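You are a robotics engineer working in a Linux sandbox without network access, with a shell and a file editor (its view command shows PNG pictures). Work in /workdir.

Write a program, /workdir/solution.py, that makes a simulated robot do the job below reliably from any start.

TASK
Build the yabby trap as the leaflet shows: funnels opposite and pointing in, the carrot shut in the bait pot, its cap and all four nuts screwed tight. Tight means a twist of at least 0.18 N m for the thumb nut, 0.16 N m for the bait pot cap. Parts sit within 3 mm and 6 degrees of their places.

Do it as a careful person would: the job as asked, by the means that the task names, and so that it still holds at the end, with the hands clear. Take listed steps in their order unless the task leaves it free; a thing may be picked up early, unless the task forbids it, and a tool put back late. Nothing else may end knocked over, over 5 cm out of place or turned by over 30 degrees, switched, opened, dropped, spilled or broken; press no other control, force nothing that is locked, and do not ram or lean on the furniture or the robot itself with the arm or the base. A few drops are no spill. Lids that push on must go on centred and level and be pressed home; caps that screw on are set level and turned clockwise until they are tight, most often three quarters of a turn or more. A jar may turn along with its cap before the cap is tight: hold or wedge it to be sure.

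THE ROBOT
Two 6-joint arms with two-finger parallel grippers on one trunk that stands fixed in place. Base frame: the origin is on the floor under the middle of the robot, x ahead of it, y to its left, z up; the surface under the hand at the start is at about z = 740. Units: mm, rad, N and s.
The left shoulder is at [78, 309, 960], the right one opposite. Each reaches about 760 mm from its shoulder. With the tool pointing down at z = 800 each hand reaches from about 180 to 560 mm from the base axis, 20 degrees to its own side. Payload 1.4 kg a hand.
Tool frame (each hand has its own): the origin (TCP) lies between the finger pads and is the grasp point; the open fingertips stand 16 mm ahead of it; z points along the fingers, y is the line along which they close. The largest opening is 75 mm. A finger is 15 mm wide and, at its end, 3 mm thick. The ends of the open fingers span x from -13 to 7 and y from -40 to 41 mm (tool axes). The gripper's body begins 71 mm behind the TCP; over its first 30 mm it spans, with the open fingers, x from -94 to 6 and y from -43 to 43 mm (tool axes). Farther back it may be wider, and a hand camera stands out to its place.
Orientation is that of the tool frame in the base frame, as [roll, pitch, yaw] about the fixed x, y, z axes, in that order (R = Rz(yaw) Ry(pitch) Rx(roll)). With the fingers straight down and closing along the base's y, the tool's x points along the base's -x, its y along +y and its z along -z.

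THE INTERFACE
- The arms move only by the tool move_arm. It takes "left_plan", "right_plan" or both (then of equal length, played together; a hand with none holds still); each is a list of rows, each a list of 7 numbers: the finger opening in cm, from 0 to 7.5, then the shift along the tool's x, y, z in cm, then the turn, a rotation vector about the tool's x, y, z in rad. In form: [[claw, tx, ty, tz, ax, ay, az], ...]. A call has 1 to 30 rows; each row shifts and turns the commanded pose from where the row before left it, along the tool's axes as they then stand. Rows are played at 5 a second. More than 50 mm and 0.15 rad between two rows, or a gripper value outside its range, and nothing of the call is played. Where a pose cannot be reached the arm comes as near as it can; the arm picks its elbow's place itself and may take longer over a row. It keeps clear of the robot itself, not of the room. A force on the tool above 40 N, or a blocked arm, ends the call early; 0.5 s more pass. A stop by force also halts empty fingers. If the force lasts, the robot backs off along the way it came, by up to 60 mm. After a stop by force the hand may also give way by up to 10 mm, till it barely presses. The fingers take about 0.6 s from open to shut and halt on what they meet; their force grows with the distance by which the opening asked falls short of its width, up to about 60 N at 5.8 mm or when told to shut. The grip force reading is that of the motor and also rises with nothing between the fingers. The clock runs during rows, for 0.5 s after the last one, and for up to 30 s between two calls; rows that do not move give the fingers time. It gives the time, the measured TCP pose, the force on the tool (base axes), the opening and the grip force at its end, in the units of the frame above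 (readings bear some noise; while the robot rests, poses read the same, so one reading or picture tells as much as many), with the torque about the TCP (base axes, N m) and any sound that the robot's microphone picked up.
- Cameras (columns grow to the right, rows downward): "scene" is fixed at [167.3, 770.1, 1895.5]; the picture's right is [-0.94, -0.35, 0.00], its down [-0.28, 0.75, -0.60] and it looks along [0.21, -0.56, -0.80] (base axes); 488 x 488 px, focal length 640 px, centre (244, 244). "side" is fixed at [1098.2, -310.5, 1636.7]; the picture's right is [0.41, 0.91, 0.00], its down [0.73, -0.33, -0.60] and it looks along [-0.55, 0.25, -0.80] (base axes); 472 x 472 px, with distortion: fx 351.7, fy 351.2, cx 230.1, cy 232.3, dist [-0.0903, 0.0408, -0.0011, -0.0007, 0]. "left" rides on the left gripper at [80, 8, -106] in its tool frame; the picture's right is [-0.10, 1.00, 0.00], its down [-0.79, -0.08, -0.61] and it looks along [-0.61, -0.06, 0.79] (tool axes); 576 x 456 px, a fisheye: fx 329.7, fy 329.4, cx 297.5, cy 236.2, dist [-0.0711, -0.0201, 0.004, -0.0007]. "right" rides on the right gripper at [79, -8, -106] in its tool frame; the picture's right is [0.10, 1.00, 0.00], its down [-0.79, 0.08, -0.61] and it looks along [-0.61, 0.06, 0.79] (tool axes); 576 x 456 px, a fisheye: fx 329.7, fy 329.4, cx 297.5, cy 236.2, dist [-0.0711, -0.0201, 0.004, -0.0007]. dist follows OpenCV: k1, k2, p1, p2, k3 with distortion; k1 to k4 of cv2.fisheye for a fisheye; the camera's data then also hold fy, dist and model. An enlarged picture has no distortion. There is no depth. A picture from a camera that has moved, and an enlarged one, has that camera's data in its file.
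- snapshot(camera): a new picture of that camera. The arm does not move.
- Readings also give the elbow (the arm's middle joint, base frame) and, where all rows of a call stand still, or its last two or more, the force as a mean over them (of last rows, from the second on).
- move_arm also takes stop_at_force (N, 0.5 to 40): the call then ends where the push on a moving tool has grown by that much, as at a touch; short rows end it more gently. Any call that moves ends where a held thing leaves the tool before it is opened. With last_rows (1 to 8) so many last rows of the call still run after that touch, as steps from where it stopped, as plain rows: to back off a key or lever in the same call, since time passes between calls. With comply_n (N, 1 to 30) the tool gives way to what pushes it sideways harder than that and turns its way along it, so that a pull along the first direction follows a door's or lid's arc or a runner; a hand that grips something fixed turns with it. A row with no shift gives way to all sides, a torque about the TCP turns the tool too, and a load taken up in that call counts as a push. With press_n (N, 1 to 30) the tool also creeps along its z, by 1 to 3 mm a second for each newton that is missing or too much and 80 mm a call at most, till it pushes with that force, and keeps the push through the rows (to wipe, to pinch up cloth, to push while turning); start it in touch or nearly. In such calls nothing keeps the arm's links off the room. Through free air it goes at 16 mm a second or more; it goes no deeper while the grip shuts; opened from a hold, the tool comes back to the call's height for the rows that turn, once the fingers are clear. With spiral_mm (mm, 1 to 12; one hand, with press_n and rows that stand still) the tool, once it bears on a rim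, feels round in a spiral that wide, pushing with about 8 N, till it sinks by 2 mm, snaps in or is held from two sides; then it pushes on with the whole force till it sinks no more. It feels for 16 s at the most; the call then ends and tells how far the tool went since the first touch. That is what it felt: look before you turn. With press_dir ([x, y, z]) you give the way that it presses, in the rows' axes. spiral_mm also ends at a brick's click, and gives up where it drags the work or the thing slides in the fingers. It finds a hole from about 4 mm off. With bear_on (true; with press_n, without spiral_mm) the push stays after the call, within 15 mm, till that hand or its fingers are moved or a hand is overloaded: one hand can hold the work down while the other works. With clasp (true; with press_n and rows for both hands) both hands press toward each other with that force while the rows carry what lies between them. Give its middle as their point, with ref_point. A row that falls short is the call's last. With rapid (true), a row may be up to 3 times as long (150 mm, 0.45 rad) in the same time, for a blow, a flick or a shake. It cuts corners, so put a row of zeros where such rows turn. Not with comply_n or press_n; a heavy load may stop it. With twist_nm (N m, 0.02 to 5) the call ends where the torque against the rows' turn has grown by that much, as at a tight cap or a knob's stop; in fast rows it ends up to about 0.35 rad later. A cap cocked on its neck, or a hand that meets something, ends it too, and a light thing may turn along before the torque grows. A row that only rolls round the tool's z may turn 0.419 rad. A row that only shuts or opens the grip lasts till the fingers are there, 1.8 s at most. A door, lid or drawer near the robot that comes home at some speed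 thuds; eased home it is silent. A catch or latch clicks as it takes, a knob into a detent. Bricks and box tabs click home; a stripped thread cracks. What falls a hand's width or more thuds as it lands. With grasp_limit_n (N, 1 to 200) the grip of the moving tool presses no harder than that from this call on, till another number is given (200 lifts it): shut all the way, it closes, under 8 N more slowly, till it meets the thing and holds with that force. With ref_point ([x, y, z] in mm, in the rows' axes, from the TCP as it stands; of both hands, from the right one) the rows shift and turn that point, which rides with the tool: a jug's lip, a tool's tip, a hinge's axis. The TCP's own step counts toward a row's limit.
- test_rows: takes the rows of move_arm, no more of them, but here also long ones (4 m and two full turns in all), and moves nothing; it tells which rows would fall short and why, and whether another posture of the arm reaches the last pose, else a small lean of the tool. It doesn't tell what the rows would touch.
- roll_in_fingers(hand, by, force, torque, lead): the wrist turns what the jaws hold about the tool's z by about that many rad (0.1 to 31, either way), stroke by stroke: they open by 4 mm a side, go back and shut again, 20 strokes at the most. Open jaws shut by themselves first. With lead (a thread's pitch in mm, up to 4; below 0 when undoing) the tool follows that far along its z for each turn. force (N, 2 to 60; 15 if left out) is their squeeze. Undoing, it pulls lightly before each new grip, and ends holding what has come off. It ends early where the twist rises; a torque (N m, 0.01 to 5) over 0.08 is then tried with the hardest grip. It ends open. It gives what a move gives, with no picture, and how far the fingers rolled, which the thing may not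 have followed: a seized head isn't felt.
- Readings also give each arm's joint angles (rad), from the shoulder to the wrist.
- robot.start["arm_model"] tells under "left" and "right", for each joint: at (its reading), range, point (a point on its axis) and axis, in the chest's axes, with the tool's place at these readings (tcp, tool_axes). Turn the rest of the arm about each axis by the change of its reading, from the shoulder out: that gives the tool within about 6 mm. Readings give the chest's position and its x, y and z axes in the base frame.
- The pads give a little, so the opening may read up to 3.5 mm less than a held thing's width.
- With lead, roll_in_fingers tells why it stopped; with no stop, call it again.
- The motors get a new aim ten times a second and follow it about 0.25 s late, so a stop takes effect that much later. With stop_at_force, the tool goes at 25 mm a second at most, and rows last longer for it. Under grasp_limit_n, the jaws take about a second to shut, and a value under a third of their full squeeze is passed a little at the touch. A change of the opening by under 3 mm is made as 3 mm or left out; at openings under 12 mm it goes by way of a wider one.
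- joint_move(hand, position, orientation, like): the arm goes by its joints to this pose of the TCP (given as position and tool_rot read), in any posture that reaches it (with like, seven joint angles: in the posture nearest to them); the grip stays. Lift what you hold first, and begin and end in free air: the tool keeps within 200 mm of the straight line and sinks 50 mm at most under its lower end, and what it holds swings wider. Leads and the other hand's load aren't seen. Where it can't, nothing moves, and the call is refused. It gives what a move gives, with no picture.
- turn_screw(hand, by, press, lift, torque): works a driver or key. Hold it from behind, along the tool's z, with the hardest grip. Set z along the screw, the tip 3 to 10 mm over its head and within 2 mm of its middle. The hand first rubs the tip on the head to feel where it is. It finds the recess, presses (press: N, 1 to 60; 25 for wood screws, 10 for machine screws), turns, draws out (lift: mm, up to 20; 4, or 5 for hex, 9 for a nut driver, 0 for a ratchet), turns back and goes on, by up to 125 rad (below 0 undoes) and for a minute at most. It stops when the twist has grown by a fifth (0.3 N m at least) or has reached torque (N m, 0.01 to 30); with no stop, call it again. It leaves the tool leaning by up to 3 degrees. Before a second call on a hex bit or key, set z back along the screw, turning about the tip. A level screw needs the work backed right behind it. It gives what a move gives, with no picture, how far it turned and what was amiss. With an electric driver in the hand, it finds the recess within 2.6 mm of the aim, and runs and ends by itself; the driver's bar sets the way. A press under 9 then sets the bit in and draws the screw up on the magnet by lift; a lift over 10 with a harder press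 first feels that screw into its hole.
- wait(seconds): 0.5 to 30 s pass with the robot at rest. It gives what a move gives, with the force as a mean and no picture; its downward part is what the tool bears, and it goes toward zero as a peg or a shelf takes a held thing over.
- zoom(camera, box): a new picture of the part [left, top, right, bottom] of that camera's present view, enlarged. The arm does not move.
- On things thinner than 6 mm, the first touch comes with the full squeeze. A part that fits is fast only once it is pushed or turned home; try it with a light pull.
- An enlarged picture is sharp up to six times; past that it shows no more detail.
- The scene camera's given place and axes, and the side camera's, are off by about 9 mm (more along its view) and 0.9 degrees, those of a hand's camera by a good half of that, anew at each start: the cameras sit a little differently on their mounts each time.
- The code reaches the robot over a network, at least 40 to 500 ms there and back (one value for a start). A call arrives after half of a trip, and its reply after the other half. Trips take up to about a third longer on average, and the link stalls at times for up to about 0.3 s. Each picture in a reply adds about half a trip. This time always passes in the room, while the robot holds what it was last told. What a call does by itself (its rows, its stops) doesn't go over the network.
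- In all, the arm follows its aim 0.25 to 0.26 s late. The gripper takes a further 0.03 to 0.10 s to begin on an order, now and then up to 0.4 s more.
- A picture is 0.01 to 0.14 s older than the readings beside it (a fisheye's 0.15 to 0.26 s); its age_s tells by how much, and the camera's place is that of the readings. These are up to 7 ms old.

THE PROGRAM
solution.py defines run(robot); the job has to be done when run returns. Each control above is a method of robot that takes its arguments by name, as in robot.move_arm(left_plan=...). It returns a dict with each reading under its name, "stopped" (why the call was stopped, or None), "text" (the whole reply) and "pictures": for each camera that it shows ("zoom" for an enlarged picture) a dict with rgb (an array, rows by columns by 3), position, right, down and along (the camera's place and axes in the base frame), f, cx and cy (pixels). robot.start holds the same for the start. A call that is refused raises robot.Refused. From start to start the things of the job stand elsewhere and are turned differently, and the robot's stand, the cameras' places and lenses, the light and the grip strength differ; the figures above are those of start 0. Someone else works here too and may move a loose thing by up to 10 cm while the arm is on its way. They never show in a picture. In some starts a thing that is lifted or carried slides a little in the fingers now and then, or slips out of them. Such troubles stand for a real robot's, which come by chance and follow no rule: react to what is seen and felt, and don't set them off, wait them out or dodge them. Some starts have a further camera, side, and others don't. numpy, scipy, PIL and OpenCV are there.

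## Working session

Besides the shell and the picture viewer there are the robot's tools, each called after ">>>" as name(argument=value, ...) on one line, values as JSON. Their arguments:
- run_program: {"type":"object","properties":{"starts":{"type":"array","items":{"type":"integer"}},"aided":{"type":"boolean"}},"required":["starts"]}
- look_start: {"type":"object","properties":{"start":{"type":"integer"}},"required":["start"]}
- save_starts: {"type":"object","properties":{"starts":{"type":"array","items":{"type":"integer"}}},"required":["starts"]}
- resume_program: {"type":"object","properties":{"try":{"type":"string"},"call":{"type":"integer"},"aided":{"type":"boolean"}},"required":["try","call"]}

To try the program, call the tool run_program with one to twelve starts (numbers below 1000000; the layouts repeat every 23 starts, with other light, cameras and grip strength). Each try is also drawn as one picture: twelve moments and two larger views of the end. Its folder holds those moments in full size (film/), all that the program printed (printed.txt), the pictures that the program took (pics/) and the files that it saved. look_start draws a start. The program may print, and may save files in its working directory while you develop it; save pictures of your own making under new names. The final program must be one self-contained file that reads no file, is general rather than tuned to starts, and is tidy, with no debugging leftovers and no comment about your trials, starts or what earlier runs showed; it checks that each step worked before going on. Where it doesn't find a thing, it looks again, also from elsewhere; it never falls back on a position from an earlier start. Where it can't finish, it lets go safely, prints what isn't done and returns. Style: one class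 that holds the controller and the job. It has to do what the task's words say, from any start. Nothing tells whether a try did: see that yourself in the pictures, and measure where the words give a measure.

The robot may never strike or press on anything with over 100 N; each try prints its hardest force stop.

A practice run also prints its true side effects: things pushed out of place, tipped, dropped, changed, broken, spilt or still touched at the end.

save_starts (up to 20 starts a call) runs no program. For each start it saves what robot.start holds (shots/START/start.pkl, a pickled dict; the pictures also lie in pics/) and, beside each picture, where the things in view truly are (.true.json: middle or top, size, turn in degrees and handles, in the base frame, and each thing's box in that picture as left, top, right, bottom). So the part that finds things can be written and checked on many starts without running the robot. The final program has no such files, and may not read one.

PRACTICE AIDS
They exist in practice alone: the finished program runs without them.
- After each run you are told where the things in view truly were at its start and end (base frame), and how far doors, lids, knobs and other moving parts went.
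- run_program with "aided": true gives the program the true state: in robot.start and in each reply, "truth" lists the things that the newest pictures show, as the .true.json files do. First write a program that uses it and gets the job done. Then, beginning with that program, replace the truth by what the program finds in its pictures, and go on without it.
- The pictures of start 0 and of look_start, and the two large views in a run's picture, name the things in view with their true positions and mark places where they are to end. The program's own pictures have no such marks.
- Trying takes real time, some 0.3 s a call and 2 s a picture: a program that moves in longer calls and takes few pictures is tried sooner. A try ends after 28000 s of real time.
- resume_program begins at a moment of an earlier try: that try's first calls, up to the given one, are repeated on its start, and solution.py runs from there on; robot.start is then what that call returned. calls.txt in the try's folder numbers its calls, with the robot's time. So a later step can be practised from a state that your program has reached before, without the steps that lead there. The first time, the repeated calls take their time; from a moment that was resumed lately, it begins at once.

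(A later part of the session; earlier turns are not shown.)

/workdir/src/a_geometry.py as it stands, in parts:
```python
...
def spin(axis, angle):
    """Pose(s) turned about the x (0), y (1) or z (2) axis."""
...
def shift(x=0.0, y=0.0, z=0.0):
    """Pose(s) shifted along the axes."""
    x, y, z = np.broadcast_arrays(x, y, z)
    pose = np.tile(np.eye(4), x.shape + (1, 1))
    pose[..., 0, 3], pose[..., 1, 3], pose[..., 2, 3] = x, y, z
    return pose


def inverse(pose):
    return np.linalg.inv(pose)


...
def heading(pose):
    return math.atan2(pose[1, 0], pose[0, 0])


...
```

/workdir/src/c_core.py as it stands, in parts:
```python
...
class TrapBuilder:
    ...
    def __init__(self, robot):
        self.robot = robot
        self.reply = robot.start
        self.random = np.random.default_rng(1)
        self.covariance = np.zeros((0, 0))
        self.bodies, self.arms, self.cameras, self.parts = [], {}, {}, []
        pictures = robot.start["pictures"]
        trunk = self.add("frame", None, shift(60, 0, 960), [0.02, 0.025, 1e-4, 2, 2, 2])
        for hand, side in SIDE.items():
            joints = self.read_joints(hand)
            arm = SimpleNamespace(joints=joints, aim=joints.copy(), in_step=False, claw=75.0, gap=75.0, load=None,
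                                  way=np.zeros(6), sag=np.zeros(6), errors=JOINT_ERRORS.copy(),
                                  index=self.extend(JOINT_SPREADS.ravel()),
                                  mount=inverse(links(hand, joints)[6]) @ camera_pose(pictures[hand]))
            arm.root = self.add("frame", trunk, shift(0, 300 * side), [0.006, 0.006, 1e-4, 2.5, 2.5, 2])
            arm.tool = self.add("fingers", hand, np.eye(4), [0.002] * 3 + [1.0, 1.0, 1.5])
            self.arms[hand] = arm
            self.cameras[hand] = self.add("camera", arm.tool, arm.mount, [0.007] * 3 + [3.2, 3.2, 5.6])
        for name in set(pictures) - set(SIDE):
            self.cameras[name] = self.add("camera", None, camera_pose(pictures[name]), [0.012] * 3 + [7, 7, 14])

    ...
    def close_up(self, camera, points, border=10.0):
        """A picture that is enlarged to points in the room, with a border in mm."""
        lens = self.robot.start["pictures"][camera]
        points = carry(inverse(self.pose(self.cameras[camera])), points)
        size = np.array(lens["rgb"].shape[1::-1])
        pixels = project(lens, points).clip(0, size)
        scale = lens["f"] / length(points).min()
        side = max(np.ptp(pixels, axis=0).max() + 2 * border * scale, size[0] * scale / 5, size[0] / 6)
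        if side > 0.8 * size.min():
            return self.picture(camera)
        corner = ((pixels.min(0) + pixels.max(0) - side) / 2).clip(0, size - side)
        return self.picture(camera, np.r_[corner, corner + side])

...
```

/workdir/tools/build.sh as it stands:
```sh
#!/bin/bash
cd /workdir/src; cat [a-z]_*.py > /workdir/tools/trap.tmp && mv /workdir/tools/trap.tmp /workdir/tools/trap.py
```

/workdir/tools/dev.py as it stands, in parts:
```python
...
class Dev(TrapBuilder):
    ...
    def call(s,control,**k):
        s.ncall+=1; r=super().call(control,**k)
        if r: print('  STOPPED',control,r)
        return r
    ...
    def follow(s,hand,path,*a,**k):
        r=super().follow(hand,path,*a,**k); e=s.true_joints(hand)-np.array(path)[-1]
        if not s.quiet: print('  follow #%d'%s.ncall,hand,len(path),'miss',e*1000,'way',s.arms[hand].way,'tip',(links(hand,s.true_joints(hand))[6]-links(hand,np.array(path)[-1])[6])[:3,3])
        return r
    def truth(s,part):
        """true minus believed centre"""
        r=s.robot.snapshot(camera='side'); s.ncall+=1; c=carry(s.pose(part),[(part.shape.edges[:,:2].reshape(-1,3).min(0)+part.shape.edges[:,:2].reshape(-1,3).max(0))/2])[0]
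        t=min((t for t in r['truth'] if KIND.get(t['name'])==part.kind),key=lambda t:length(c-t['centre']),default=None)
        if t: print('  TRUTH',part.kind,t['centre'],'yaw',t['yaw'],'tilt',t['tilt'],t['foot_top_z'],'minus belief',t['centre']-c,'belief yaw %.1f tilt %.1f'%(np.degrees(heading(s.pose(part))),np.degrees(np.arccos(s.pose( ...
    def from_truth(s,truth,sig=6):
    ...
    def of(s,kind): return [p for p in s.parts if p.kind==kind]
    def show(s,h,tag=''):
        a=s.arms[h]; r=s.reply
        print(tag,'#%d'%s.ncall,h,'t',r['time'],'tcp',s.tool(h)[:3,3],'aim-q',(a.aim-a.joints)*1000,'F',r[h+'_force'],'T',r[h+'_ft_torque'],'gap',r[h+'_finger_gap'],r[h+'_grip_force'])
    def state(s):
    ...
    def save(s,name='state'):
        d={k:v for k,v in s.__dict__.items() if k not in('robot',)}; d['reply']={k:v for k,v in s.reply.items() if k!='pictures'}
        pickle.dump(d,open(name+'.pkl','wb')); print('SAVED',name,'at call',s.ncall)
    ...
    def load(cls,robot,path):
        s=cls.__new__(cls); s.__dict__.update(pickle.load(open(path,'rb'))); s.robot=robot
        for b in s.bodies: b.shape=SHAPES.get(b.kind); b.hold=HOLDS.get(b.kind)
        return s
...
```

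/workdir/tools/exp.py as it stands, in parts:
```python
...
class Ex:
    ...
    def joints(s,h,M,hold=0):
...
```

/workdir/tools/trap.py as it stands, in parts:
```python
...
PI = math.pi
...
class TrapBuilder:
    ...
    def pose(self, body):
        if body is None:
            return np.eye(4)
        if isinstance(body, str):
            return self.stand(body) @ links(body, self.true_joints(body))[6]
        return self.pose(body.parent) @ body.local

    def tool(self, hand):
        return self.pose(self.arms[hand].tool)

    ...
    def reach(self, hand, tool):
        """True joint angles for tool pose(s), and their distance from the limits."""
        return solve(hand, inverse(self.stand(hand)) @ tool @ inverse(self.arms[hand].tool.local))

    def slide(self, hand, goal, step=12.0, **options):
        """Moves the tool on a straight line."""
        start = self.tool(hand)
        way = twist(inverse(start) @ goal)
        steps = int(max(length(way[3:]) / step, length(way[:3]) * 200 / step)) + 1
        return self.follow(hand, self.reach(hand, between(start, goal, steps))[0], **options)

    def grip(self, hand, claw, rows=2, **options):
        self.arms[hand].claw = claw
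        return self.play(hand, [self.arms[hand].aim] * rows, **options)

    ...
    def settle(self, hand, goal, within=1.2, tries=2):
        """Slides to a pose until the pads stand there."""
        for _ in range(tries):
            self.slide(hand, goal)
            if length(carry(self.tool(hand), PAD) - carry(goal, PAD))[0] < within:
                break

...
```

```bash
cd /workdir; python3 - <<'E'
p='src/c_core.py'; s=open(p).read()
s=s.replace('pictures = robot.start["pictures"]\n','self.lenses = pictures = robot.start["pictures"]\n').replace('lens = self.robot.start["pictures"][camera]','lens = self.lenses[camera]')
open(p,'w').write(s)
p='tools/dev.py'; s=open(p).read()
s=s.replace("        for b in s.bodies: b.shape","        if not hasattr(s,'lenses'): s.lenses=pickle.load(open('/workdir/shots/19/start.pkl','rb'))['pictures']\n        for b in s.bodies: b.shape")
open(p,'w').write(s)
E
tools/build.sh
cat > tools/pr.sh <<'E'
#!/bin/bash
# print the newest run's printed.txt
d=$(ls -d /workdir/runs/* | tail -1); echo $d; grep -v "${2:-^$}" $d/printed.txt | cut -c1-${1:-190}
E
chmod +x tools/pr.sh
```

```text
(no output)
```

>>> resume_program(try="011_start19", call=38, aided=true)

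```text
start 19: the program ran to its end; ended at 199 s after 49 calls; force stops 0; side effects: none; picture: runs/013_start19/film.png
truly, at the start (base frame, mm): yabby trap base middle [301.0, 7.0, 811.0], turned -177.0 degrees; corner post middle [362.0, 451.0, 796.0], turned -102.0 degrees; mesh wall middle [556.0, 143.0, 800.0], turned 2.0 degrees; corner post middle [420.0, 386.0, 796.0], turned -99.0 degrees; mesh wall middle [554.0, 197.0, 800.0], turned 2.0 degrees; corner post middle [465.0, 511.0, 796.0], turned -89.0 degrees; funnel wall middle [551.0, 260.0, 800.0], turned 2.0 degrees; corner post middle [354.0, 334.0, 796.0], turned -70.0 degrees; funnel wall middle [550.0, 314.0, 800.0], turned 2.0 degrees; carrot chunk middle [428.0, -336.0, 764.0], turned -105.0 degrees; top rim middle [767.0, -253.0, 764.0], turned -5.0 degrees; thumb nut middle [344.0, -422.0, 746.0], turned 110.0 degrees; thumb nut middle [302.0, -204.0, 746.0], turned 41.0 degrees; thumb nut middle [543.0, -369.0, 746.0], turned -108.0 degrees; thumb nut middle [521.0, -574.0, 746.0], turned -37.0 degrees; bait pot cap middle [497.0, -134.0, 752.0], turned -16.0 degrees
truly, at the end (base frame, mm): yabby trap base middle [302.0, 7.0, 811.0], turned -177.0 degrees; corner post middle [362.0, 451.0, 796.0], turned -102.0 degrees; mesh wall middle [556.0, 143.0, 800.0], turned 2.0 degrees; corner post middle [420.0, 386.0, 796.0], turned -99.0 degrees; mesh wall middle [554.0, 197.0, 800.0], turned 2.0 degrees; corner post middle [465.0, 511.0, 796.0], turned -89.0 degrees; funnel wall middle [551.0, 260.0, 800.0], turned 2.0 degrees; corner post middle [354.0, 334.0, 796.0], turned -70.0 degrees; funnel wall middle [550.0, 314.0, 800.0], turned 2.0 degrees;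 carrot chunk middle [301.0, 7.0, 771.0], turned -13.0 degrees; top rim middle [767.0, -253.0, 764.0], turned -5.0 degrees; thumb nut middle [344.0, -422.0, 746.0], turned 110.0 degrees; thumb nut middle [302.0, -204.0, 746.0], turned 41.0 degrees; thumb nut middle [543.0, -369.0, 746.0], turned -108.0 degrees; thumb nut middle [521.0, -574.0, 746.0], turned -37.0 degrees; bait pot cap middle [302.0, 7.0, 795.0], turned -54.0 degrees
.   -1.   -0.49  1.  ] tip [-0.41 -0.01  8.74]
z 0 #78 right t 131.2 tcp [301.47   8.02 813.19] aim-q [ -1.31  24.3   11.27 -29.15   0.79   3.84] F [-0.2, -0.8, 5.8] T [-0.01, -0.01, 0.03] gap 50.4 54.0
  TRUTH cap [300.0, 7.0, 799.0] yaw 36.0 tilt 1 [786.0, 812.0] minus belief [-0.74 -0.23  0.07] belief yaw 47.2 tilt 0.1
  follow #80 right 4 miss [  1.62 -19.92 -18.34  39.97   2.29  -0.03] way [-0.06  1.    0.74 -1.   -0.49  0.05] tip [-0.2   0.14 12.61]
z -4 #80 right t 133.1 tcp [301.6    8.16 813.06] aim-q [ -2.26  30.01  17.86 -41.5    0.21  -4.89] F [-0.1, 0.2, 6.6] T [0.04, -0.02, -0.03] gap 50.4 54.1
  TRUTH cap [300.0, 7.0, 799.0] yaw 37.0 tilt 1 [786.0, 812.0] minus belief [-0.88 -0.37  0.2 ] belief yaw 47.4 tilt 0.2
  follow #82 right 5 miss [  2.14 -28.1  -20.58  48.34   1.49  -0.05] way [ 0.51  1.    1.   -1.   -0.49  0.05] tip [-0.36  0.48 16.42]
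z -8 #82 right t 135.3 tcp [301.36   8.5  812.87] aim-q [ -2.8   38.18  20.03 -49.75  -5.37   1.03] F [0.9, 0.0, 8.2] T [0.01, -0.03, 0.03] gap 50.4 54.1
  TRUTH cap [300.0, 7.0, 799.0] yaw 37.0 tilt 1 [786.0, 812.0] minus belief [-0.65 -0.74  0.39] belief yaw 47.4 tilt 0.1
  follow #84 right 6 miss [  1.81 -34.55 -25.03  59.25   1.5   -0.38] way [ 0.51  1.    1.   -1.   -0.49  0.05] tip [-0.18  0.48 20.12]
z -12 #84 right t 137.6 tcp [301.46   8.5  812.57] aim-q [ -1.02  44.62  24.52 -60.65   1.02   1.36] F [2.0, 1.1, 10.6] T [0.06, -0.03, -0.03] gap 50.4 53.7
  TRUTH cap [300.0, 7.0, 799.0] yaw 36.0 tilt 1 [786.0, 812.0] minus belief [-0.75 -0.73  0.69] belief yaw 47.4 tilt 0.1
SAVED s3 at call 85
time: 198.6
left_position: [253.3, 390.8, 1007.0]
left_tool_rot: [3.13, 0.133, 3.131]
left_force: [0.3, -0.3, -0.1]
left_mean force: [0.33, 0.04, -0.06]
left_ft_torque: [0.06, 0.0, 0.01]
left_finger_gap: 75.0
left_grip_force: 0.2
left_joint angles: [-0.389, -0.18, 0.0, 1.868, 1.328, 1.531, -0.396]
left_elbow: [34.9, 289.9, 1220.1]
right_position: [301.6, 13.6, 784.9]
right_tool_rot: [-3.137, 0.004, 1.906]
right_force: [1.3, 1.6, 0.0]
right_mean force: [0.93, 1.48, 1.09]
right_ft_torque: [-0.08, 0.05, -0.01]
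right_finger_gap: 75.0
right_grip_force: 0.1
right_joint angles: [0.817, 0.616, 0.0, 1.834, 0.698, 1.571, 2.051]
right_elbow: [178.1, -174.1, 1176.1]
chest position: [-0.1, -0.0, 959.9]
chest axes: [[1.0, 0.0, 0.0], [0.0, 1.0, 0.0], [0.0, 0.0, 1.0]]
fingers rolled: 1.623
strokes: 5
  TRUTH cap [302.0, 7.0, 795.0] yaw -54.0 tilt 0 [783.0, 808.0] minus belief [ 1.25 -0.73 -3.31] belief yaw 47.4 tilt 0.1
```

```bash
/workdir/tools/pr.sh 200 'follow\|namespace\|^       '
```

```text
/workdir/runs/013_start19
  fit 14 pic 40 right cap OK match 0.85 n 87 surprise 0.7 move [ 0.   -0.01 -0.06 -0.89 -1.44  0.02] (0.08s)
the fingers missed the cap
  fit 15 pic 49 right cap OK match 0.87 n 87 surprise 0.8 move [-0.01  0.03  0.04 -1.11 -1.11 -0.47] (0.04s)
  fit 16 pic 60 right cap OK match 0.87 n 93 surprise 0.3 move [ 0.01 -0.    0.05 -0.35 -0.47 -0.05] (0.05s)
picked #64 right t 117.3 tcp [ 469.4  -250.5   798.31] aim-q [ -0.94 -14.83 -13.     8.86   2.32   1.79] F [0.5, 0.4, -2.5] T [0.03, -0.01, -0.01] gap 50.4 54.0
  TRUTH cap [470.0, -251.0, 785.0] yaw -11.0 tilt 0 [772.0, 797.0] minus belief [ 2.17 -0.4   0.47] belief yaw -0.1 tilt 0.6
  fit 17 pic 66 right cap OK match 0.87 n 56 surprise 1.4 move [ 0.7  -1.06 -0.    0.91  0.37 -0.49] (0.06s)
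  TRUTH cap [470.0, -251.0, 785.0] yaw -11.0 tilt 0 [772.0, 797.0] minus belief [ 1.53 -0.61  0.59] belief yaw -0.2 tilt 0.7
  fit 18 pic 69 right base OK match 0.79 n 318 surprise 1.8 move [ 0.01 -0.06  0.09  0.75 -0.71 -0.25] (0.03s)
hover #70 right t 124.5 tcp [303.11   7.81 828.89] aim-q [ 2.01  0.47  0.6  -1.3  -1.   -3.14] F [1.7, 1.0, 0.1] T [0.0, 0.02, 0.03] gap 50.4 53.8
  TRUTH cap [302.0, 7.0, 814.0] yaw 36.0 tilt 1 [800.0, 827.0] minus belief [-0.42 -0.05 -0.63] belief yaw 47.3 tilt 0.2
SAVED s2 at call 71
z 16 #72 right t 126.3 tcp [302.59   8.36 821.89] aim-q [ 2.64 10.85  4.39 -6.32 -0.6   0.99] F [-0.8, 0.1, 2.3] T [-0.03, 0.03, -0.02] gap 50.4 53.5
  TRUTH cap [301.0, 8.0, 807.0] yaw 36.0 tilt 1 [794.0, 820.0] minus belief [-0.82  0.36 -0.63] belief yaw 47.2 tilt 0.2
z 10 #74 right t 127.9 tcp [301.5    7.85 814.49] aim-q [ 3.33  9.29  0.57 -4.77  4.33  0.82] F [-0.7, -2.3, 0.3] T [-0.01, 0.01, 0.03] gap 50.4 53.5
  TRUTH cap [300.0, 7.0, 799.0] yaw 37.0 tilt 1 [786.0, 813.0] minus belief [-0.79 -0.03 -1.23] belief yaw 47.4 tilt 0.3
z 4 #76 right t 129.4 tcp [301.58   7.74 813.49] aim-q [ -4.53  18.83   5.11 -17.33  -3.23   3.34] F [-2.3, -0.4, 3.0] T [-0.04, -0.05, -0.02] gap 50.4 53.9
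  TRUTH cap [300.0, 7.0, 799.0] yaw 37.0 tilt 1 [786.0, 812.0] minus belief [-0.83  0.02 -0.23] belief yaw 47.5 tilt 0.1
z 0 #78 right t 131.2 tcp [301.47   8.02 813.19] aim-q [ -1.31  24.3   11.27 -29.15   0.79   3.84] F [-0.2, -0.8, 5.8] T [-0.01, -0.01, 0.03] gap 50.4 54.0
  TRUTH cap [300.0, 7.0, 799.0] yaw 36.0 tilt 1 [786.0, 812.0] minus belief [-0.74 -0.23  0.07] belief yaw 47.2 tilt 0.1
z -4 #80 right t 133.1 tcp [301.6    8.16 813.06] aim-q [ -2.26  30.01  17.86 -41.5    0.21  -4.89] F [-0.1, 0.2, 6.6] T [0.04, -0.02, -0.03] gap 50.4 54.1
  TRUTH cap [300.0, 7.0, 799.0] yaw 37.0 tilt 1 [786.0, 812.0] minus belief [-0.88 -0.37  0.2 ] belief yaw 47.4 tilt 0.2
z -8 #82 right t 135.3 tcp [301.36   8.5  812.87] aim-q [ -2.8   38.18  20.03 -49.75  -5.37   1.03] F [0.9, 0.0, 8.2] T [0.01, -0.03, 0.03] gap 50.4 54.1
  TRUTH cap [300.0, 7.0, 799.0] yaw 37.0 tilt 1 [786.0, 812.0] minus belief [-0.65 -0.74  0.39] belief yaw 47.4 tilt 0.1
z -12 #84 right t 137.6 tcp [301.46   8.5  812.57] aim-q [ -1.02  44.62  24.52 -60.65   1.02   1.36] F [2.0, 1.1, 10.6] T [0.06, -0.03, -0.03] gap 50.4 53.7
  TRUTH cap [300.0, 7.0, 799.0] yaw 36.0 tilt 1 [786.0, 812.0] minus belief [-0.75 -0.73  0.69] belief yaw 47.4 tilt 0.1
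SAVED s3 at call 85
time: 198.6
left_position: [253.3, 390.8, 1007.0]
left_tool_rot: [3.13, 0.133, 3.131]
left_force: [0.3, -0.3, -0.1]
left_mean force: [0.33, 0.04, -0.06]
left_ft_torque: [0.06, 0.0, 0.01]
left_finger_gap: 75.0
left_grip_force: 0.2
left_joint angles: [-0.389, -0.18, 0.0, 1.868, 1.328, 1.531, -0.396]
left_elbow: [34.9, 289.9, 1220.1]
right_position: [301.6, 13.6, 784.9]
right_tool_rot: [-3.137, 0.004, 1.906]
right_force: [1.3, 1.6, 0.0]
right_mean force: [0.93, 1.48, 1.09]
right_ft_torque: [-0.08, 0.05, -0.01]
right_finger_gap: 75.0
right_grip_force: 0.1
right_joint angles: [0.817, 0.616, 0.0, 1.834, 0.698, 1.571, 2.051]
right_elbow: [178.1, -174.1, 1176.1]
chest position: [-0.1, -0.0, 959.9]
chest axes: [[1.0, 0.0, 0.0], [0.0, 1.0, 0.0], [0.0, 0.0, 1.0]]
fingers rolled: 1.623
strokes: 5
  TRUTH cap [302.0, 7.0, 795.0] yaw -54.0 tilt 0 [783.0, 808.0] minus belief [ 1.25 -0.73 -3.31] belief yaw 47.4 tilt 0.1
```

```bash
cd /workdir; cat > solution.py <<'E'
import sys; sys.path.insert(0,'/workdir/tools')
from dev import *
def run(robot):
    s=Dev.load(robot,'/workdir/runs/013_start19/s2.pkl'); base=s.of('base')[0]; part=s.of('cap')[0]; h='right'; a=s.arms[h]; s.quiet=True
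    goal=s.pose(base)@shift(z=41)@spin(2,heading(s.pose(part))-heading(s.pose(base)))
    s.slide(h,goal@inverse(part.local),step=4,free=False); s.show(h,'on'); s.truth(part)
    print(a.joints)
    def turn(by,n,**k):
        r=s.call('move_arm',right_plan=[[a.claw/10,0,0,0,0,0,by/n]]*n,**k); s.show(h,'turn %.2f q6 %.2f'%(by,a.joints[5])); s.truth(part)
        print([l for l in s.reply['text'].split('\n') if not l.startswith(('left','right','chest','time'))])
    turn(-2.2,8)
    for i in range(9): turn(.4,2)
    print(list(s.reply))
    for k in range(2):
        a.claw=62; turn(0,2); turn(-3,8); a.claw=0; turn(0,2)
        for i in range(5): turn(.6,3)
E
```

```text
(no output)
```

>>> resume_program(try="013_start19", call=71, aided=true)

```text
start 19: the program ran to its end; ended at 170 s after 54 calls; force stops 0; side effects: yt base is still touched; yt cap is still touched; picture: runs/014_start19/film.png
truly, at the start (base frame, mm): yabby trap base middle [301.0, 7.0, 811.0], turned -177.0 degrees; corner post middle [362.0, 451.0, 796.0], turned -102.0 degrees; mesh wall middle [556.0, 143.0, 800.0], turned 2.0 degrees; corner post middle [420.0, 386.0, 796.0], turned -99.0 degrees; mesh wall middle [554.0, 197.0, 800.0], turned 2.0 degrees; corner post middle [465.0, 511.0, 796.0], turned -89.0 degrees; funnel wall middle [551.0, 260.0, 800.0], turned 2.0 degrees; corner post middle [354.0, 334.0, 796.0], turned -70.0 degrees; funnel wall middle [550.0, 314.0, 800.0], turned 2.0 degrees; carrot chunk middle [428.0, -336.0, 764.0], turned -105.0 degrees; top rim middle [767.0, -253.0, 764.0], turned -5.0 degrees; thumb nut middle [344.0, -422.0, 746.0], turned 110.0 degrees; thumb nut middle [302.0, -204.0, 746.0], turned 41.0 degrees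; thumb nut middle [543.0, -369.0, 746.0], turned -108.0 degrees; thumb nut middle [521.0, -574.0, 746.0], turned -37.0 degrees; bait pot cap middle [497.0, -134.0, 752.0], turned -16.0 degrees
truly, at the end (base frame, mm): yabby trap base middle [304.0, 10.0, 811.0], turned -162.0 degrees; corner post middle [362.0, 451.0, 796.0], turned -102.0 degrees; mesh wall middle [556.0, 143.0, 800.0], turned 2.0 degrees; corner post middle [420.0, 386.0, 796.0], turned -99.0 degrees; mesh wall middle [554.0, 197.0, 800.0], turned 2.0 degrees; corner post middle [465.0, 511.0, 796.0], turned -89.0 degrees; funnel wall middle [551.0, 260.0, 800.0], turned 2.0 degrees; corner post middle [354.0, 334.0, 796.0], turned -70.0 degrees; funnel wall middle [550.0, 314.0, 800.0], turned 2.0 degrees; carrot chunk middle [303.0, 9.0, 771.0], turned 3.0 degrees; top rim middle [767.0, -253.0, 764.0], turned -5.0 degrees; thumb nut middle [344.0, -422.0, 746.0], turned 110.0 degrees; thumb nut middle [302.0, -204.0, 746.0], turned 41.0 degrees; thumb nut middle [543.0, -369.0, 746.0], turned -108.0 degrees; thumb nut middle [521.0, -574.0, 746.0], turned -37.0 degrees; bait pot cap middle [304.0, 10.0, 791.0], turned -47.0 degrees
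aw 102.0 tilt 0 [780.0, 806.0] minus belief [ 2.2  -1.63  9.46] belief yaw -32.5 tilt 1.8
[]
turn 0.00 q6 1.38 #110 right t 157.9 tcp [307.37   8.59 796.97] aim-q [  115.32   118.76  -237.73   136.24   -12.27 -1287.49] F [1.2, 0.5, -0.5] T [0.02, 0.01, 0.02] gap 61.5 0.0
  TRUTH cap [308.0, 8.0, 793.0] yaw 102.0 tilt 0 [781.0, 806.0] minus belief [ 1.1  -0.93 10.31] belief yaw -32.6 tilt 1.9
[]
turn -3.00 q6 -1.39 #112 right t 160.4 tcp [303.73   6.77 798.49] aim-q [-115.67  119.87 -233.8   105.24   -8.82 1481.34] F [0.8, 0.6, -1.6] T [0.05, -0.02, -0.04] gap 61.5 0.1
  TRUTH cap [308.0, 8.0, 793.0] yaw 124.0 tilt 0 [781.0, 806.0] minus belief [3.89 2.49 8.74] belief yaw 138.8 tilt 2.7
[]
turn 0.00 q6 -1.39 #114 right t 162.0 tcp [305.35  10.6  798.16] aim-q [-117.71  119.93 -234.44  125.03  -10.3  1479.55] F [1.8, 2.5, -0.1] T [-0.14, 0.13, -0.01] gap 49.8 53.9
  TRUTH cap [307.0, 8.0, 793.0] yaw 124.0 tilt 0 [781.0, 806.0] minus belief [ 1.13 -1.54  9.09] belief yaw 138.9 tilt 1.7
[]
turn 0.60 q6 -0.85 #116 right t 163.6 tcp [304.     8.98 798.04] aim-q [ -84.52   48.8  -109.39   67.35   -1.9   940.61] F [-0.4, -5.3, -0.1] T [-0.28, 0.51, 0.08] gap 49.5 53.5
  TRUTH cap [306.0, 5.0, 793.0] yaw 92.0 tilt 0 [780.0, 805.0] minus belief [ 2.03 -2.82  9.21] belief yaw 106.4 tilt 1.3
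[]
turn 0.60 q6 -0.30 #118 right t 165.3 tcp [305.17   7.57 797.4 ] aim-q [-26.2   -5.84 -14.3   23.13   5.23 392.91] F [-1.2, -9.3, 0.1] T [0.54, 0.86, 0.13] gap 49.5 53.8
  TRUTH cap [305.0, 3.0, 793.0] yaw 57.0 tilt 0 [780.0, 805.0] minus belief [ 0.46 -3.58  9.85] belief yaw 71.7 tilt 1.1
[]
turn 0.60 q6 0.23 #120 right t 166.8 tcp [306.3    6.73 797.53] aim-q [  39.41   -7.74  -11.56   25.45   11.22 -140.49] F [5.6, -1.1, 0.7] T [0.95, 0.4, 0.13] gap 49.5 53.5
  TRUTH cap [305.0, 3.0, 792.0] yaw 23.0 tilt 0 [780.0, 805.0] minus belief [-0.3  -3.22  8.73] belief yaw 37.4 tilt 0.7
[]
turn 0.60 q6 0.78 #122 right t 168.4 tcp [306.71   7.43 796.76] aim-q [  92.87   37.21  -96.44   70.53   10.6  -691.04] F [9.3, 2.5, -0.2] T [0.88, 0.48, 0.18] gap 49.5 53.5
  TRUTH cap [305.0, 6.0, 792.0] yaw -12.0 tilt 0 [779.0, 804.0] minus belief [-0.71 -1.48  9.51] belief yaw 2.8 tilt 0.4
[]
turn 0.60 q6 1.37 #124 right t 169.9 tcp [304.58  10.16 796.55] aim-q [  111.93   114.99  -235.21   134.28    -0.51 -1275.07] F [5.8, 0.8, -0.2] T [0.98, -0.25, 0.1] gap 49.5 53.1
  TRUTH cap [304.0, 10.0, 791.0] yaw -47.0 tilt 0 [779.0, 804.0] minus belief [ 0.05 -0.58  8.73] belief yaw -31.7 tilt 1.2
[]
```

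```bash
/workdir/tools/pr.sh 170 'follow\|namespace\|^\[\]' | sed 's/minus belief.*//' | paste -s -d' \n' | cut -c1-260
```

```text
/workdir/runs/014_start19 on #72 right t 126.9 tcp [303.21   8.36 811.51] aim-q [  3.32  16.9    4.86 -12.8   -0.57   5.43] F [0.2, -0.3, 3.4] T [0.11, 0.03, 0.02] gap 50.4 53.3
  TRUTH cap [301.0, 8.0, 796.0] yaw 36.0 tilt 0 [784.0, 809.0]  [0.92 0.78 1.42 0.93 1.58 0.09]
turn -2.20 q6 -1.88 #74 right t 129.5 tcp [325.56   8.45 809.71] aim-q [ -85.74  215.76 -361.04  213.16  -57.5  1974.24] F [3.9, -2.0, 1.5] T [0.22, 0.02, -1.01] gap 50.1   TRUTH cap [310.0, 11.0, 797.0] yaw 60.0 tilt 0 [784.0, 809.0] 
turn 0.40 q6 -1.60 #76 right t 130.8 tcp [324.05   4.16 809.99] aim-q [ -92.66  176.31 -293.26  164.48  -67.17 1685.76] F [4.3, -3.6, 0.2] T [0.05, -0.01, 0.1] gap 50.1 5   TRUTH cap [310.0, 11.0, 796.0] yaw 45.0 tilt 0 [784.0, 809.0] 
turn 0.40 q6 -1.21 #78 right t 132.2 tcp [319.73  -0.43 809.74] aim-q [ -90.7   120.23 -197.8    97.3   -74.04 1302.67] F [3.7, -4.3, 0.8] T [-0.3, 0.45, -0.02] gap 50.1    TRUTH cap [310.0, 11.0, 796.0] yaw 23.0 tilt 0 [784.0, 809.0] 
turn 0.40 q6 -0.83 #80 right t 133.5 tcp [313.32  -2.23 809.  ] aim-q [ -74.2    63.91 -101.72   29.93  -67.11  924.83] F [-0.4, -8.6, 1.8] T [0.04, 0.26, 0.06] gap 50.1    TRUTH cap [310.0, 11.0, 796.0] yaw 1.0 tilt 0 [783.0, 808.0] 
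turn 0.40 q6 -0.47 #82 right t 134.9 tcp [306.94  -2.64 808.74] aim-q [-46.16  32.96 -44.14  -5.7  -46.1  563.22] F [3.6, -3.0, 1.0] T [-0.08, 0.36, -0.01] gap 50.1 52.9   TRUTH cap [310.0, 11.0, 796.0] yaw -22.0 tilt 0 [783.0, 808.0] 
turn 0.40 q6 -0.11 #84 right t 136.3 tcp [300.59  -1.04 807.84] aim-q [-13.41   9.91  -6.29 -33.35 -26.14 195.69] F [-4.7, -9.2, 1.9] T [0.21, -0.06, 0.07] gap 50.1 52.3   TRUTH cap [310.0, 11.0, 795.0] yaw -45.0 tilt 0 [783.0, 808.0] 
turn 0.40 q6 0.25 #86 right t 137.6 tcp [295.89   3.18 807.86] aim-q [  19.     10.4    -6.44  -35.68   -8.14 -163.81] F [-0.2, -2.3, 2.3] T [0.3, 0.14, 0.07] gap 50.1 51   TRUTH cap [310.0, 11.0, 795.0] yaw -67.0 tilt 0 [783.0, 808.0] 
turn 0.40 q6 0.62 #88 right t 138.9 tcp [294.43   8.04 807.28] aim-q [  52.93   30.65  -43.6   -13.59    7.51 -530.76] F [-0.6, 0.5, 2.7] T [0.2, 0.02, 0.06] gap 50.1 52.   TRUTH cap [310.0, 11.0, 795.0] yaw -90.0 tilt 0 [782.0, 807.0] 
turn 0.40 q6 1.01 #90 right t 140.3 tcp [293.8   14.53 807.09] aim-q [  73.1    78.57 -126.2    42.91   12.44 -914.95] F [3.5, 7.5, 1.0] T [-0.44, 0.1, 0.13] gap 49.8 52.   TRUTH cap [310.0, 11.0, 795.0] yaw -113.0 tilt 0 [782.0, 807.0] 
turn 0.40 q6 1.40 #92 right t 141.6 tcp [295.84  20.18 806.28] aim-q [   86.61   133.44  -225.4    112.41    19.54 -1304.76] F [1.8, 6.1, 1.9] T [-0.54, 0.15, 0.13] gap 5   TRUTH cap [310.0, 11.0, 794.0] yaw -135.0 tilt 0 [782.0, 807.0] 
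['stopped', 'text', 'time', 'left_position', 'left_tool_rot', 'left_force', 'left_ft_torque', 'left_finger_gap', 'left_grip_force', 'left_joint angles', 'left_elbow', 'ri turn 0.00 q6 1.40 #94 right t 143.6 tcp [295.67  20.95 806.36] aim-q [   84.61   133.03  
  TRUTH cap [310.0, 11.0, 794.0] yaw -135.0 tilt 0 [782.0, 807.0]  turn -3.00 q6 -1.38 #96 right t 146.2 tcp [307.01   9.61 800.43] aim-q [-117.47  116.03 -221.89  107.76  -23.   1472.75] F [4.3, 5.5, -1.0] T [-0.06, -0.01, -0.07] gap 62
  TRUTH cap [310.0, 11.0, 795.0] yaw -87.0 tilt 0 [782.0, 807.0]  turn 0.00 q6 -1.40 #98 right t 148.2 tcp [308.85  12.87 799.47] aim-q [-116.31  121.56 -232.72  135.71  -17.73 1488.29] F [4.6, 5.5, -0.4] T [-0.79, 0.36, -0.06] gap 49.5
  TRUTH cap [310.0, 11.0, 795.0] yaw -85.0 tilt 0 [782.0, 808.0]  turn 0.60 q6 -0.85 #100 right t 149.7 tcp [306.22   9.44 799.2 ] aim-q [ -85.33   49.9  -107.16   69.77  -13.54  942.94] F [0.2, -8.5, 0.4] T [0.08, 0.59, 0.12] gap 49.5 
  TRUTH cap [308.0, 6.0, 795.0] yaw -118.0 tilt 0 [782.0, 807.0]  turn 0.60 q6 -0.30 #102 right t 151.2 tcp [306.74   8.18 799.27] aim-q [-27.05   0.86 -16.98  29.1   -3.4  390.05] F [2.6, -1.7, -0.2] T [0.31, 0.52, 0.08] gap 49.5 53.9
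  TRUTH cap [308.0, 5.0, 794.0] yaw -153.0 tilt 0 [782.0, 807.0]  turn 0.60 q6 0.24 #104 right t 152.8 tcp [307.43   8.1  799.07] aim-q [  35.89   -6.08   -6.13   24.02    0.35 -148.98] F [5.8, 0.0, -0.4] T [0.89, 0.37, 0.12] gap 49.5 5
  TRUTH cap [308.0, 6.0, 794.0] yaw 172.0 tilt 0 [781.0, 806.0]  turn 0.60 q6 0.79 #106 right t 154.4 tcp [307.69   8.36 798.12] aim-q [  89.95   35.56  -86.07   61.84    2.07 -694.9 ] F [6.0, 0.3, 0.3] T [1.1, 0.14, 0.1] gap 49.5 53.9
  TRUTH cap [308.0, 7.0, 793.0] yaw 138.0 tilt 0 [781.0, 806.0]  turn 0.60 q6 1.38 #108 right t 155.9 tcp [306.3    9.29 797.83] aim-q [  112.46   120.06  -236.04   132.08   -11.5  -1288.39] F [8.1, 2.7, -0.8] T [0.51, 0.23, 0.11] gap 
  TRUTH cap [308.0, 8.0, 793.0] yaw 102.0 tilt 0 [780.0, 806.0]  turn 0.00 q6 1.38 #110 right t 157.9 tcp [307.37   8.59 796.97] aim-q [  115.32   118.76  -237.73   136.24   -12.27 -1287.49] F [1.2, 0.5, -0.5] T [0.02, 0.01, 0.02] gap 
  TRUTH cap [308.0, 8.0, 793.0] yaw 102.0 tilt 0 [781.0, 806.0]  turn -3.00 q6 -1.39 #112 right t 160.4 tcp [303.73   6.77 798.49] aim-q [-115.67  119.87 -233.8   105.24   -8.82 1481.34] F [0.8, 0.6, -1.6] T [0.05, -0.02, -0.04] gap 61
  TRUTH cap [308.0, 8.0, 793.0] yaw 124.0 tilt 0 [781.0, 806.0]  turn 0.00 q6 -1.39 #114 right t 162.0 tcp [305.35  10.6  798.16] aim-q [-117.71  119.93 -234.44  125.03  -10.3  1479.55] F [1.8, 2.5, -0.1] T [-0.14, 0.13, -0.01] gap 49.
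  TRUTH cap [307.0, 8.0, 793.0] yaw 124.0 tilt 0 [781.0, 806.0]  turn 0.60 q6 -0.85 #116 right t 163.6 tcp [304.     8.98 798.04] aim-q [ -84.52   48.8  -109.39   67.35   -1.9   940.61] F [-0.4, -5.3, -0.1] T [-0.28, 0.51, 0.08] gap 49
  TRUTH cap [306.0, 5.0, 793.0] yaw 92.0 tilt 0 [780.0, 805.0]  turn 0.60 q6 -0.30 #118 right t 165.3 tcp [305.17   7.57 797.4 ] aim-q [-26.2   -5.84 -14.3   23.13   5.23 392.91] F [-1.2, -9.3, 0.1] T [0.54, 0.86, 0.13] gap 49.5 53.8
  TRUTH cap [305.0, 3.0, 793.0] yaw 57.0 tilt 0 [780.0, 805.0]  turn 0.60 q6 0.23 #120 right t 166.8 tcp [306.3    6.73 797.53] aim-q [  39.41   -7.74  -11.56   25.45   11.22 -140.49] F [5.6, -1.1, 0.7] T [0.95, 0.4, 0.13] gap 49.5 53
  TRUTH cap [305.0, 3.0, 792.0] yaw 23.0 tilt 0 [780.0, 805.0]  turn 0.60 q6 0.78 #122 right t 168.4 tcp [306.71   7.43 796.76] aim-q [  92.87   37.21  -96.44   70.53   10.6  -691.04] F [9.3, 2.5, -0.2] T [0.88, 0.48, 0.18] gap 49.5 5
  TRUTH cap [305.0, 6.0, 792.0] yaw -12.0 tilt 0 [779.0, 804.0]  turn 0.60 q6 1.37 #124 right t 169.9 tcp [304.58  10.16 796.55] aim-q [  111.93   114.99  -235.21   134.28    -0.51 -1275.07] F [5.8, 0.8, -0.2] T [0.98, -0.25, 0.1] gap 
  TRUTH cap [304.0, 10.0, 791.0] yaw -47.0 tilt 0 [779.0, 804.0] 
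```

```bash
cd /workdir; python3 - <<'E'
p='tools/dev.py'; s=open(p).read()
s=s.replace("""        if t: print('  TRUTH',part.kind,t['centre'],'yaw',t['yaw'],'tilt',t['tilt'],t['foot_top_z'],'minus belief',t['centre']-c,'belief yaw %.1f tilt %.1f'%(np.degrees(heading(s.pose(part))),np.degrees(np.arccos(s.pose(part)[2,2]))))""",
"""        if t: print('  TRUTH %s %s yaw %d tilt %d z %s -belief %s (yaw %.1f tilt %.1f)'%(part.kind,[int(v) for v in t['centre']],t['yaw'],t['tilt'],[int(v) for v in t['foot_top_z']],np.round(t['centre']-c,1),np.degrees(heading(s.pose(part))),np.degrees(np.arccos(s.pose(part)[2,2]))))""")
s=s.replace("""        print(tag,'#%d'%s.ncall,h,'t',r['time'],'tcp',s.tool(h)[:3,3],'aim-q',(a.aim-a.joints)*1000,'F',r[h+'_force'],'T',r[h+'_ft_torque'],'gap',r[h+'_finger_gap'],r[h+'_grip_force'])""",
"""        print(tag,'#%d'%s.ncall,h[0],'t %.0f'%r['time'],'tcp',np.round(s.tool(h)[:3,3],1),'lag',np.round((a.aim-a.joints)*1000).astype(int),'F',r[h+'_force'],'T',r[h+'_ft_torque'],'gap',r[h+'_finger_gap'],r[h+'_grip_force'],*[l for l in r['text'].split('\\n') if not l.startswith(('left','right','chest','time'))])""")
open(p,'w').write(s)
E
cat > solution.py <<'E'
import sys; sys.path.insert(0,'/workdir/tools')
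from dev import *
def run(robot):
    s=Dev.load(robot,'/workdir/runs/013_start19/s2.pkl'); base=s.of('base')[0]; part=s.of('cap')[0]; h='right'; a=s.arms[h]; s.quiet=True
    yaw=heading(s.pose(part))-heading(s.pose(base)); G=inverse(part.local); B=s.pose(base)
    def turn(y0,y1,z0,z1,**k):
        u=np.linspace(0,1,int(abs(y1-y0)/.12)+2)[1:]
        r=s.follow(h,s.reach(h,B@shift(z=z0+(z1-z0)*u)@spin(2,y0+(y1-y0)*u)@G)[0],free=False,**k); s.show(h,'turn %.2f q6 %.2f'%(y1-y0,a.joints[5])); return r
    ys=yaw+np.arange(-3,3,.05); m=s.reach(h,B@shift(z=40)@spin(2,ys)@G)[1]; hi,lo=ys[m>.15].max(),ys[m>.15].min(); print(hi,lo,yaw)
    turn(yaw,hi,62,62); s.settle(h,B@shift(z=58)@spin(2,hi)@G)
    s.slide(h,B@shift(z=41)@spin(2,hi)@G,step=4,free=False); s.show(h,'on'); s.truth(part)
    z=42; s.grip(h,0,grasp_limit_n=35)
    for k in range(7):
        dz=4*(hi-lo)/2/PI
        r=turn(hi,lo,z,z-dz,twist_nm=.3); z-=dz; s.truth(part)
        if r: break
        s.grip(h,75); turn(lo,hi,z,z); s.grip(h,0); s.show(h,'grip')
    s.save('s4')
    s.call('wait',seconds=1); s.show(h,'wait')
    s.grip(h,0,grasp_limit_n=200)
    for i in range(8):
        s.call('move_arm',right_plan=[[0,0,0,0,0,0,.025]]*2); s.show(h,'more q6 %.3f'%a.joints[5])
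        if i%2: s.truth(part)
    s.truth(base)
E
```

```text
(no output)
```

>>> resume_program(try="013_start19", call=71, aided=true)

```text
start 19: the program ran to its end; ended at 200 s after 37 calls; force stops 0; side effects: yt cap is still touched; picture: runs/015_start19/film.png
truly, at the start (base frame, mm): yabby trap base middle [301.0, 7.0, 811.0], turned -177.0 degrees; corner post middle [362.0, 451.0, 796.0], turned -102.0 degrees; mesh wall middle [556.0, 143.0, 800.0], turned 2.0 degrees; corner post middle [420.0, 386.0, 796.0], turned -99.0 degrees; mesh wall middle [554.0, 197.0, 800.0], turned 2.0 degrees; corner post middle [465.0, 511.0, 796.0], turned -89.0 degrees; funnel wall middle [551.0, 260.0, 800.0], turned 2.0 degrees; corner post middle [354.0, 334.0, 796.0], turned -70.0 degrees; funnel wall middle [550.0, 314.0, 800.0], turned 2.0 degrees; carrot chunk middle [428.0, -336.0, 764.0], turned -105.0 degrees; top rim middle [767.0, -253.0, 764.0], turned -5.0 degrees; thumb nut middle [344.0, -422.0, 746.0], turned 110.0 degrees; thumb nut middle [302.0, -204.0, 746.0], turned 41.0 degrees; thumb nut middle [543.0, -369.0, 746.0], turned -108.0 degrees; thumb nut middle [521.0, -574.0, 746.0], turned -37.0 degrees; bait pot cap middle [497.0, -134.0, 752.0], turned -16.0 degrees
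truly, at the end (base frame, mm): yabby trap base middle [298.0, 7.0, 811.0], turned 169.0 degrees; corner post middle [362.0, 451.0, 796.0], turned -102.0 degrees; mesh wall middle [556.0, 143.0, 800.0], turned 2.0 degrees; corner post middle [420.0, 386.0, 796.0], turned -99.0 degrees; mesh wall middle [554.0, 197.0, 800.0], turned 2.0 degrees; corner post middle [465.0, 511.0, 796.0], turned -89.0 degrees; funnel wall middle [551.0, 260.0, 800.0], turned 2.0 degrees; corner post middle [354.0, 334.0, 796.0], turned -70.0 degrees; funnel wall middle [550.0, 314.0, 800.0], turned 2.0 degrees; carrot chunk middle [296.0, 7.0, 771.0], turned -26.0 degrees; top rim middle [767.0, -253.0, 764.0], turned -5.0 degrees; thumb nut middle [344.0, -422.0, 746.0], turned 110.0 degrees; thumb nut middle [302.0, -204.0, 746.0], turned 41.0 degrees; thumb nut middle [543.0, -369.0, 746.0], turned -108.0 degrees; thumb nut middle [521.0, -574.0, 746.0], turned -37.0 degrees; bait pot cap middle [298.0, 7.0, 791.0], turned -44.0 degrees
6 tilt 0.1)
turn 4.00 q6 -1.89 #90 r t 178 tcp [301.5  10.4 804. ] lag [ -6 -16  12 -10  -2  -5] F [2.3, 4.3, -0.9] T [0.01, -0.02, 0.0] gap 75.0 0.0
grip #91 r t 180 tcp [300.9   8.9 804. ] lag [ -4 -10   2  -5   0  -1] F [0.5, 1.5, 0.8] T [-0.37, 0.07, -0.05] gap 50.7 31.0
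  STOPPED move_arm stopped in row 16 (right hand): the torque grew by the amount asked; the commanded pose is now the measured one
turn -4.00 q6 -0.39 #92 r t 186 tcp [303.3  10.4 802.6] lag [0 0 0 0 0 0] F [0.8, 2.0, 0.7] T [-0.02, -0.06, -0.02] gap 50.4 29.9 stopped in row 16 (right hand): the torque grew by the amount asked; the commanded pose is now the measured one
  TRUTH cap [302, 7, 791] yaw -30 tilt 0 z [778, 803] -belief [-1.  -2.4  2.7] (yaw 78.2 tilt 0.3)
SAVED s4 at call 93
wait #94 r t 188 tcp [303.1  10.4 802.6] lag [ 0  0 -1  0  0  0] F [1.4, 1.5, 0.8] T [-0.05, -0.01, 0.01] gap 50.4 30.2
more q6 -0.386 #96 r t 190 tcp [303.3  10.  802.5] lag [ 1  0 -1  1  0 -7] F [-0.1, 0.1, 0.0] T [-0.03, 0.12, 0.32] gap 50.4 52.3
more q6 -0.374 #97 r t 192 tcp [302.8   9.8 802.5] lag [  1   0  -1  -1  -1 -19] F [-3.2, -5.1, 0.5] T [0.07, 0.11, 0.73] gap 50.1 52.9
  TRUTH cap [301, 7, 791] yaw -31 tilt 0 z [778, 803] -belief [-1.4 -1.7  2.7] (yaw 77.1 tilt 0.3)
more q6 -0.336 #99 r t 193 tcp [301.7   9.9 802.6] lag [  3   1  -2   0  -1 -56] F [-2.9, -4.6, 0.4] T [0.05, 0.11, 0.73] gap 50.1 52.8
more q6 -0.286 #100 r t 194 tcp [300.6   9.6 802.6] lag [   7    0    0   -2    1 -106] F [-3.9, -6.3, 0.6] T [0.15, 0.1, 0.69] gap 50.1 52.5
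  TRUTH cap [299, 7, 791] yaw -36 tilt 0 z [778, 803] -belief [-1.2 -1.6  2.7] (yaw 71.7 tilt 0.2)
more q6 -0.244 #102 r t 195 tcp [300.2  10.1 802.5] lag [  10   -5    8   -8    1 -149] F [-3.2, -3.2, 0.0] T [0.04, 0.08, 0.75] gap 50.1 52.6
more q6 -0.206 #103 r t 196 tcp [300.7  10.2 802.2] lag [  15   -6    9   -5    2 -187] F [-2.5, -2.0, 0.2] T [0.02, 0.0, 0.76] gap 50.1 52.8
  TRUTH cap [298, 7, 790] yaw -39 tilt 0 z [778, 803] -belief [-2.2 -2.2  2. ] (yaw 66.6 tilt 0.2)
more q6 -0.161 #105 r t 198 tcp [300.5   9.9 802.2] lag [  21   -7   10   -6    4 -232] F [-3.3, -3.3, 1.0] T [0.03, 0.05, 0.76] gap 50.1 51.5
more q6 -0.119 #106 r t 199 tcp [300.3  10.1 802.4] lag [  25   -7   12   -7    2 -273] F [-0.3, 0.3, 0.9] T [0.02, 0.06, 0.79] gap 50.1 51.7
  TRUTH cap [298, 7, 790] yaw -44 tilt 0 z [778, 803] -belief [-1.8 -2.2  1.9] (yaw 61.1 tilt 0.1)
  TRUTH base [298, 7, 811] yaw 169 tilt 0 z [740, 882] -belief [-3.9 -0.8  0. ] (yaw -177.7 tilt 0.0)
```

```bash
/workdir/tools/pr.sh 230
```

```text
/workdir/runs/015_start19
6.0266632654532435 2.0266632654532577 3.9266632654532616
turn 2.10 q6 -1.89 #72 r t 129 tcp [302.2   7.8 828.7] lag [ -6 -12   2  -4  -6  -8] F [0.7, 3.4, -1.0] T [-0.04, -0.02, -0.03] gap 50.4 53.2
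on #75 r t 133 tcp [301.7  11.2 813.9] lag [ -2  19  15 -22   2  -4] F [1.5, 3.8, 6.0] T [-0.13, 0.24, -0.03] gap 50.4 53.4
  TRUTH cap [301, 10, 799] yaw 157 tilt 1 z [786, 812] -belief [-1.8 -1.  -0.7] (yaw 167.8 tilt 0.4)
turn -4.00 q6 1.88 #79 r t 144 tcp [300.7   9.3 809.1] lag [  7  -7   7 -14   2   5] F [1.7, -0.5, 0.1] T [0.11, -0.01, 0.07] gap 50.4 33.8
  TRUTH cap [302, 7, 794] yaw -73 tilt 0 z [781, 807] -belief [ 1.8 -3.3 -0.9] (yaw -61.3 tilt 0.4)
turn 4.00 q6 -1.89 #83 r t 154 tcp [301.7   8.8 806.2] lag [ -3 -11   0  -1  -1  -2] F [-0.1, 2.9, -0.6] T [0.0, -0.05, -0.03] gap 75.0 0.0
grip #84 r t 156 tcp [301.2   8.7 806.1] lag [ -3 -11   0  -3   1  -2] F [-0.8, 0.8, 0.0] T [0.03, -0.1, 0.02] gap 51.0 30.8
turn -4.00 q6 1.88 #86 r t 167 tcp [302.5   7.8 803.5] lag [  6 -11   1  -2  -5   4] F [4.1, 2.8, -0.1] T [-0.02, 0.08, 0.05] gap 51.0 31.1
  TRUTH cap [302, 7, 791] yaw 58 tilt 0 z [779, 804] -belief [-0.  -1.7  1.7] (yaw -61.6 tilt 0.1)
turn 4.00 q6 -1.89 #90 r t 178 tcp [301.5  10.4 804. ] lag [ -6 -16  12 -10  -2  -5] F [2.3, 4.3, -0.9] T [0.01, -0.02, 0.0] gap 75.0 0.0
grip #91 r t 180 tcp [300.9   8.9 804. ] lag [ -4 -10   2  -5   0  -1] F [0.5, 1.5, 0.8] T [-0.37, 0.07, -0.05] gap 50.7 31.0
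  STOPPED move_arm stopped in row 16 (right hand): the torque grew by the amount asked; the commanded pose is now the measured one
turn -4.00 q6 -0.39 #92 r t 186 tcp [303.3  10.4 802.6] lag [0 0 0 0 0 0] F [0.8, 2.0, 0.7] T [-0.02, -0.06, -0.02] gap 50.4 29.9 stopped in row 16 (right hand): the torque grew by the amount asked; the commanded pose is now the m
  TRUTH cap [302, 7, 791] yaw -30 tilt 0 z [778, 803] -belief [-1.  -2.4  2.7] (yaw 78.2 tilt 0.3)
SAVED s4 at call 93
wait #94 r t 188 tcp [303.1  10.4 802.6] lag [ 0  0 -1  0  0  0] F [1.4, 1.5, 0.8] T [-0.05, -0.01, 0.01] gap 50.4 30.2
more q6 -0.386 #96 r t 190 tcp [303.3  10.  802.5] lag [ 1  0 -1  1  0 -7] F [-0.1, 0.1, 0.0] T [-0.03, 0.12, 0.32] gap 50.4 52.3
more q6 -0.374 #97 r t 192 tcp [302.8   9.8 802.5] lag [  1   0  -1  -1  -1 -19] F [-3.2, -5.1, 0.5] T [0.07, 0.11, 0.73] gap 50.1 52.9
  TRUTH cap [301, 7, 791] yaw -31 tilt 0 z [778, 803] -belief [-1.4 -1.7  2.7] (yaw 77.1 tilt 0.3)
more q6 -0.336 #99 r t 193 tcp [301.7   9.9 802.6] lag [  3   1  -2   0  -1 -56] F [-2.9, -4.6, 0.4] T [0.05, 0.11, 0.73] gap 50.1 52.8
more q6 -0.286 #100 r t 194 tcp [300.6   9.6 802.6] lag [   7    0    0   -2    1 -106] F [-3.9, -6.3, 0.6] T [0.15, 0.1, 0.69] gap 50.1 52.5
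  TRUTH cap [299, 7, 791] yaw -36 tilt 0 z [778, 803] -belief [-1.2 -1.6  2.7] (yaw 71.7 tilt 0.2)
more q6 -0.244 #102 r t 195 tcp [300.2  10.1 802.5] lag [  10   -5    8   -8    1 -149] F [-3.2, -3.2, 0.0] T [0.04, 0.08, 0.75] gap 50.1 52.6
more q6 -0.206 #103 r t 196 tcp [300.7  10.2 802.2] lag [  15   -6    9   -5    2 -187] F [-2.5, -2.0, 0.2] T [0.02, 0.0, 0.76] gap 50.1 52.8
  TRUTH cap [298, 7, 790] yaw -39 tilt 0 z [778, 803] -belief [-2.2 -2.2  2. ] (yaw 66.6 tilt 0.2)
more q6 -0.161 #105 r t 198 tcp [300.5   9.9 802.2] lag [  21   -7   10   -6    4 -232] F [-3.3, -3.3, 1.0] T [0.03, 0.05, 0.76] gap 50.1 51.5
more q6 -0.119 #106 r t 199 tcp [300.3  10.1 802.4] lag [  25   -7   12   -7    2 -273] F [-0.3, 0.3, 0.9] T [0.02, 0.06, 0.79] gap 50.1 51.7
  TRUTH cap [298, 7, 790] yaw -44 tilt 0 z [778, 803] -belief [-1.8 -2.2  1.9] (yaw 61.1 tilt 0.1)
  TRUTH base [298, 7, 811] yaw 169 tilt 0 z [740, 882] -belief [-3.9 -0.8  0. ] (yaw -177.7 tilt 0.0)
```

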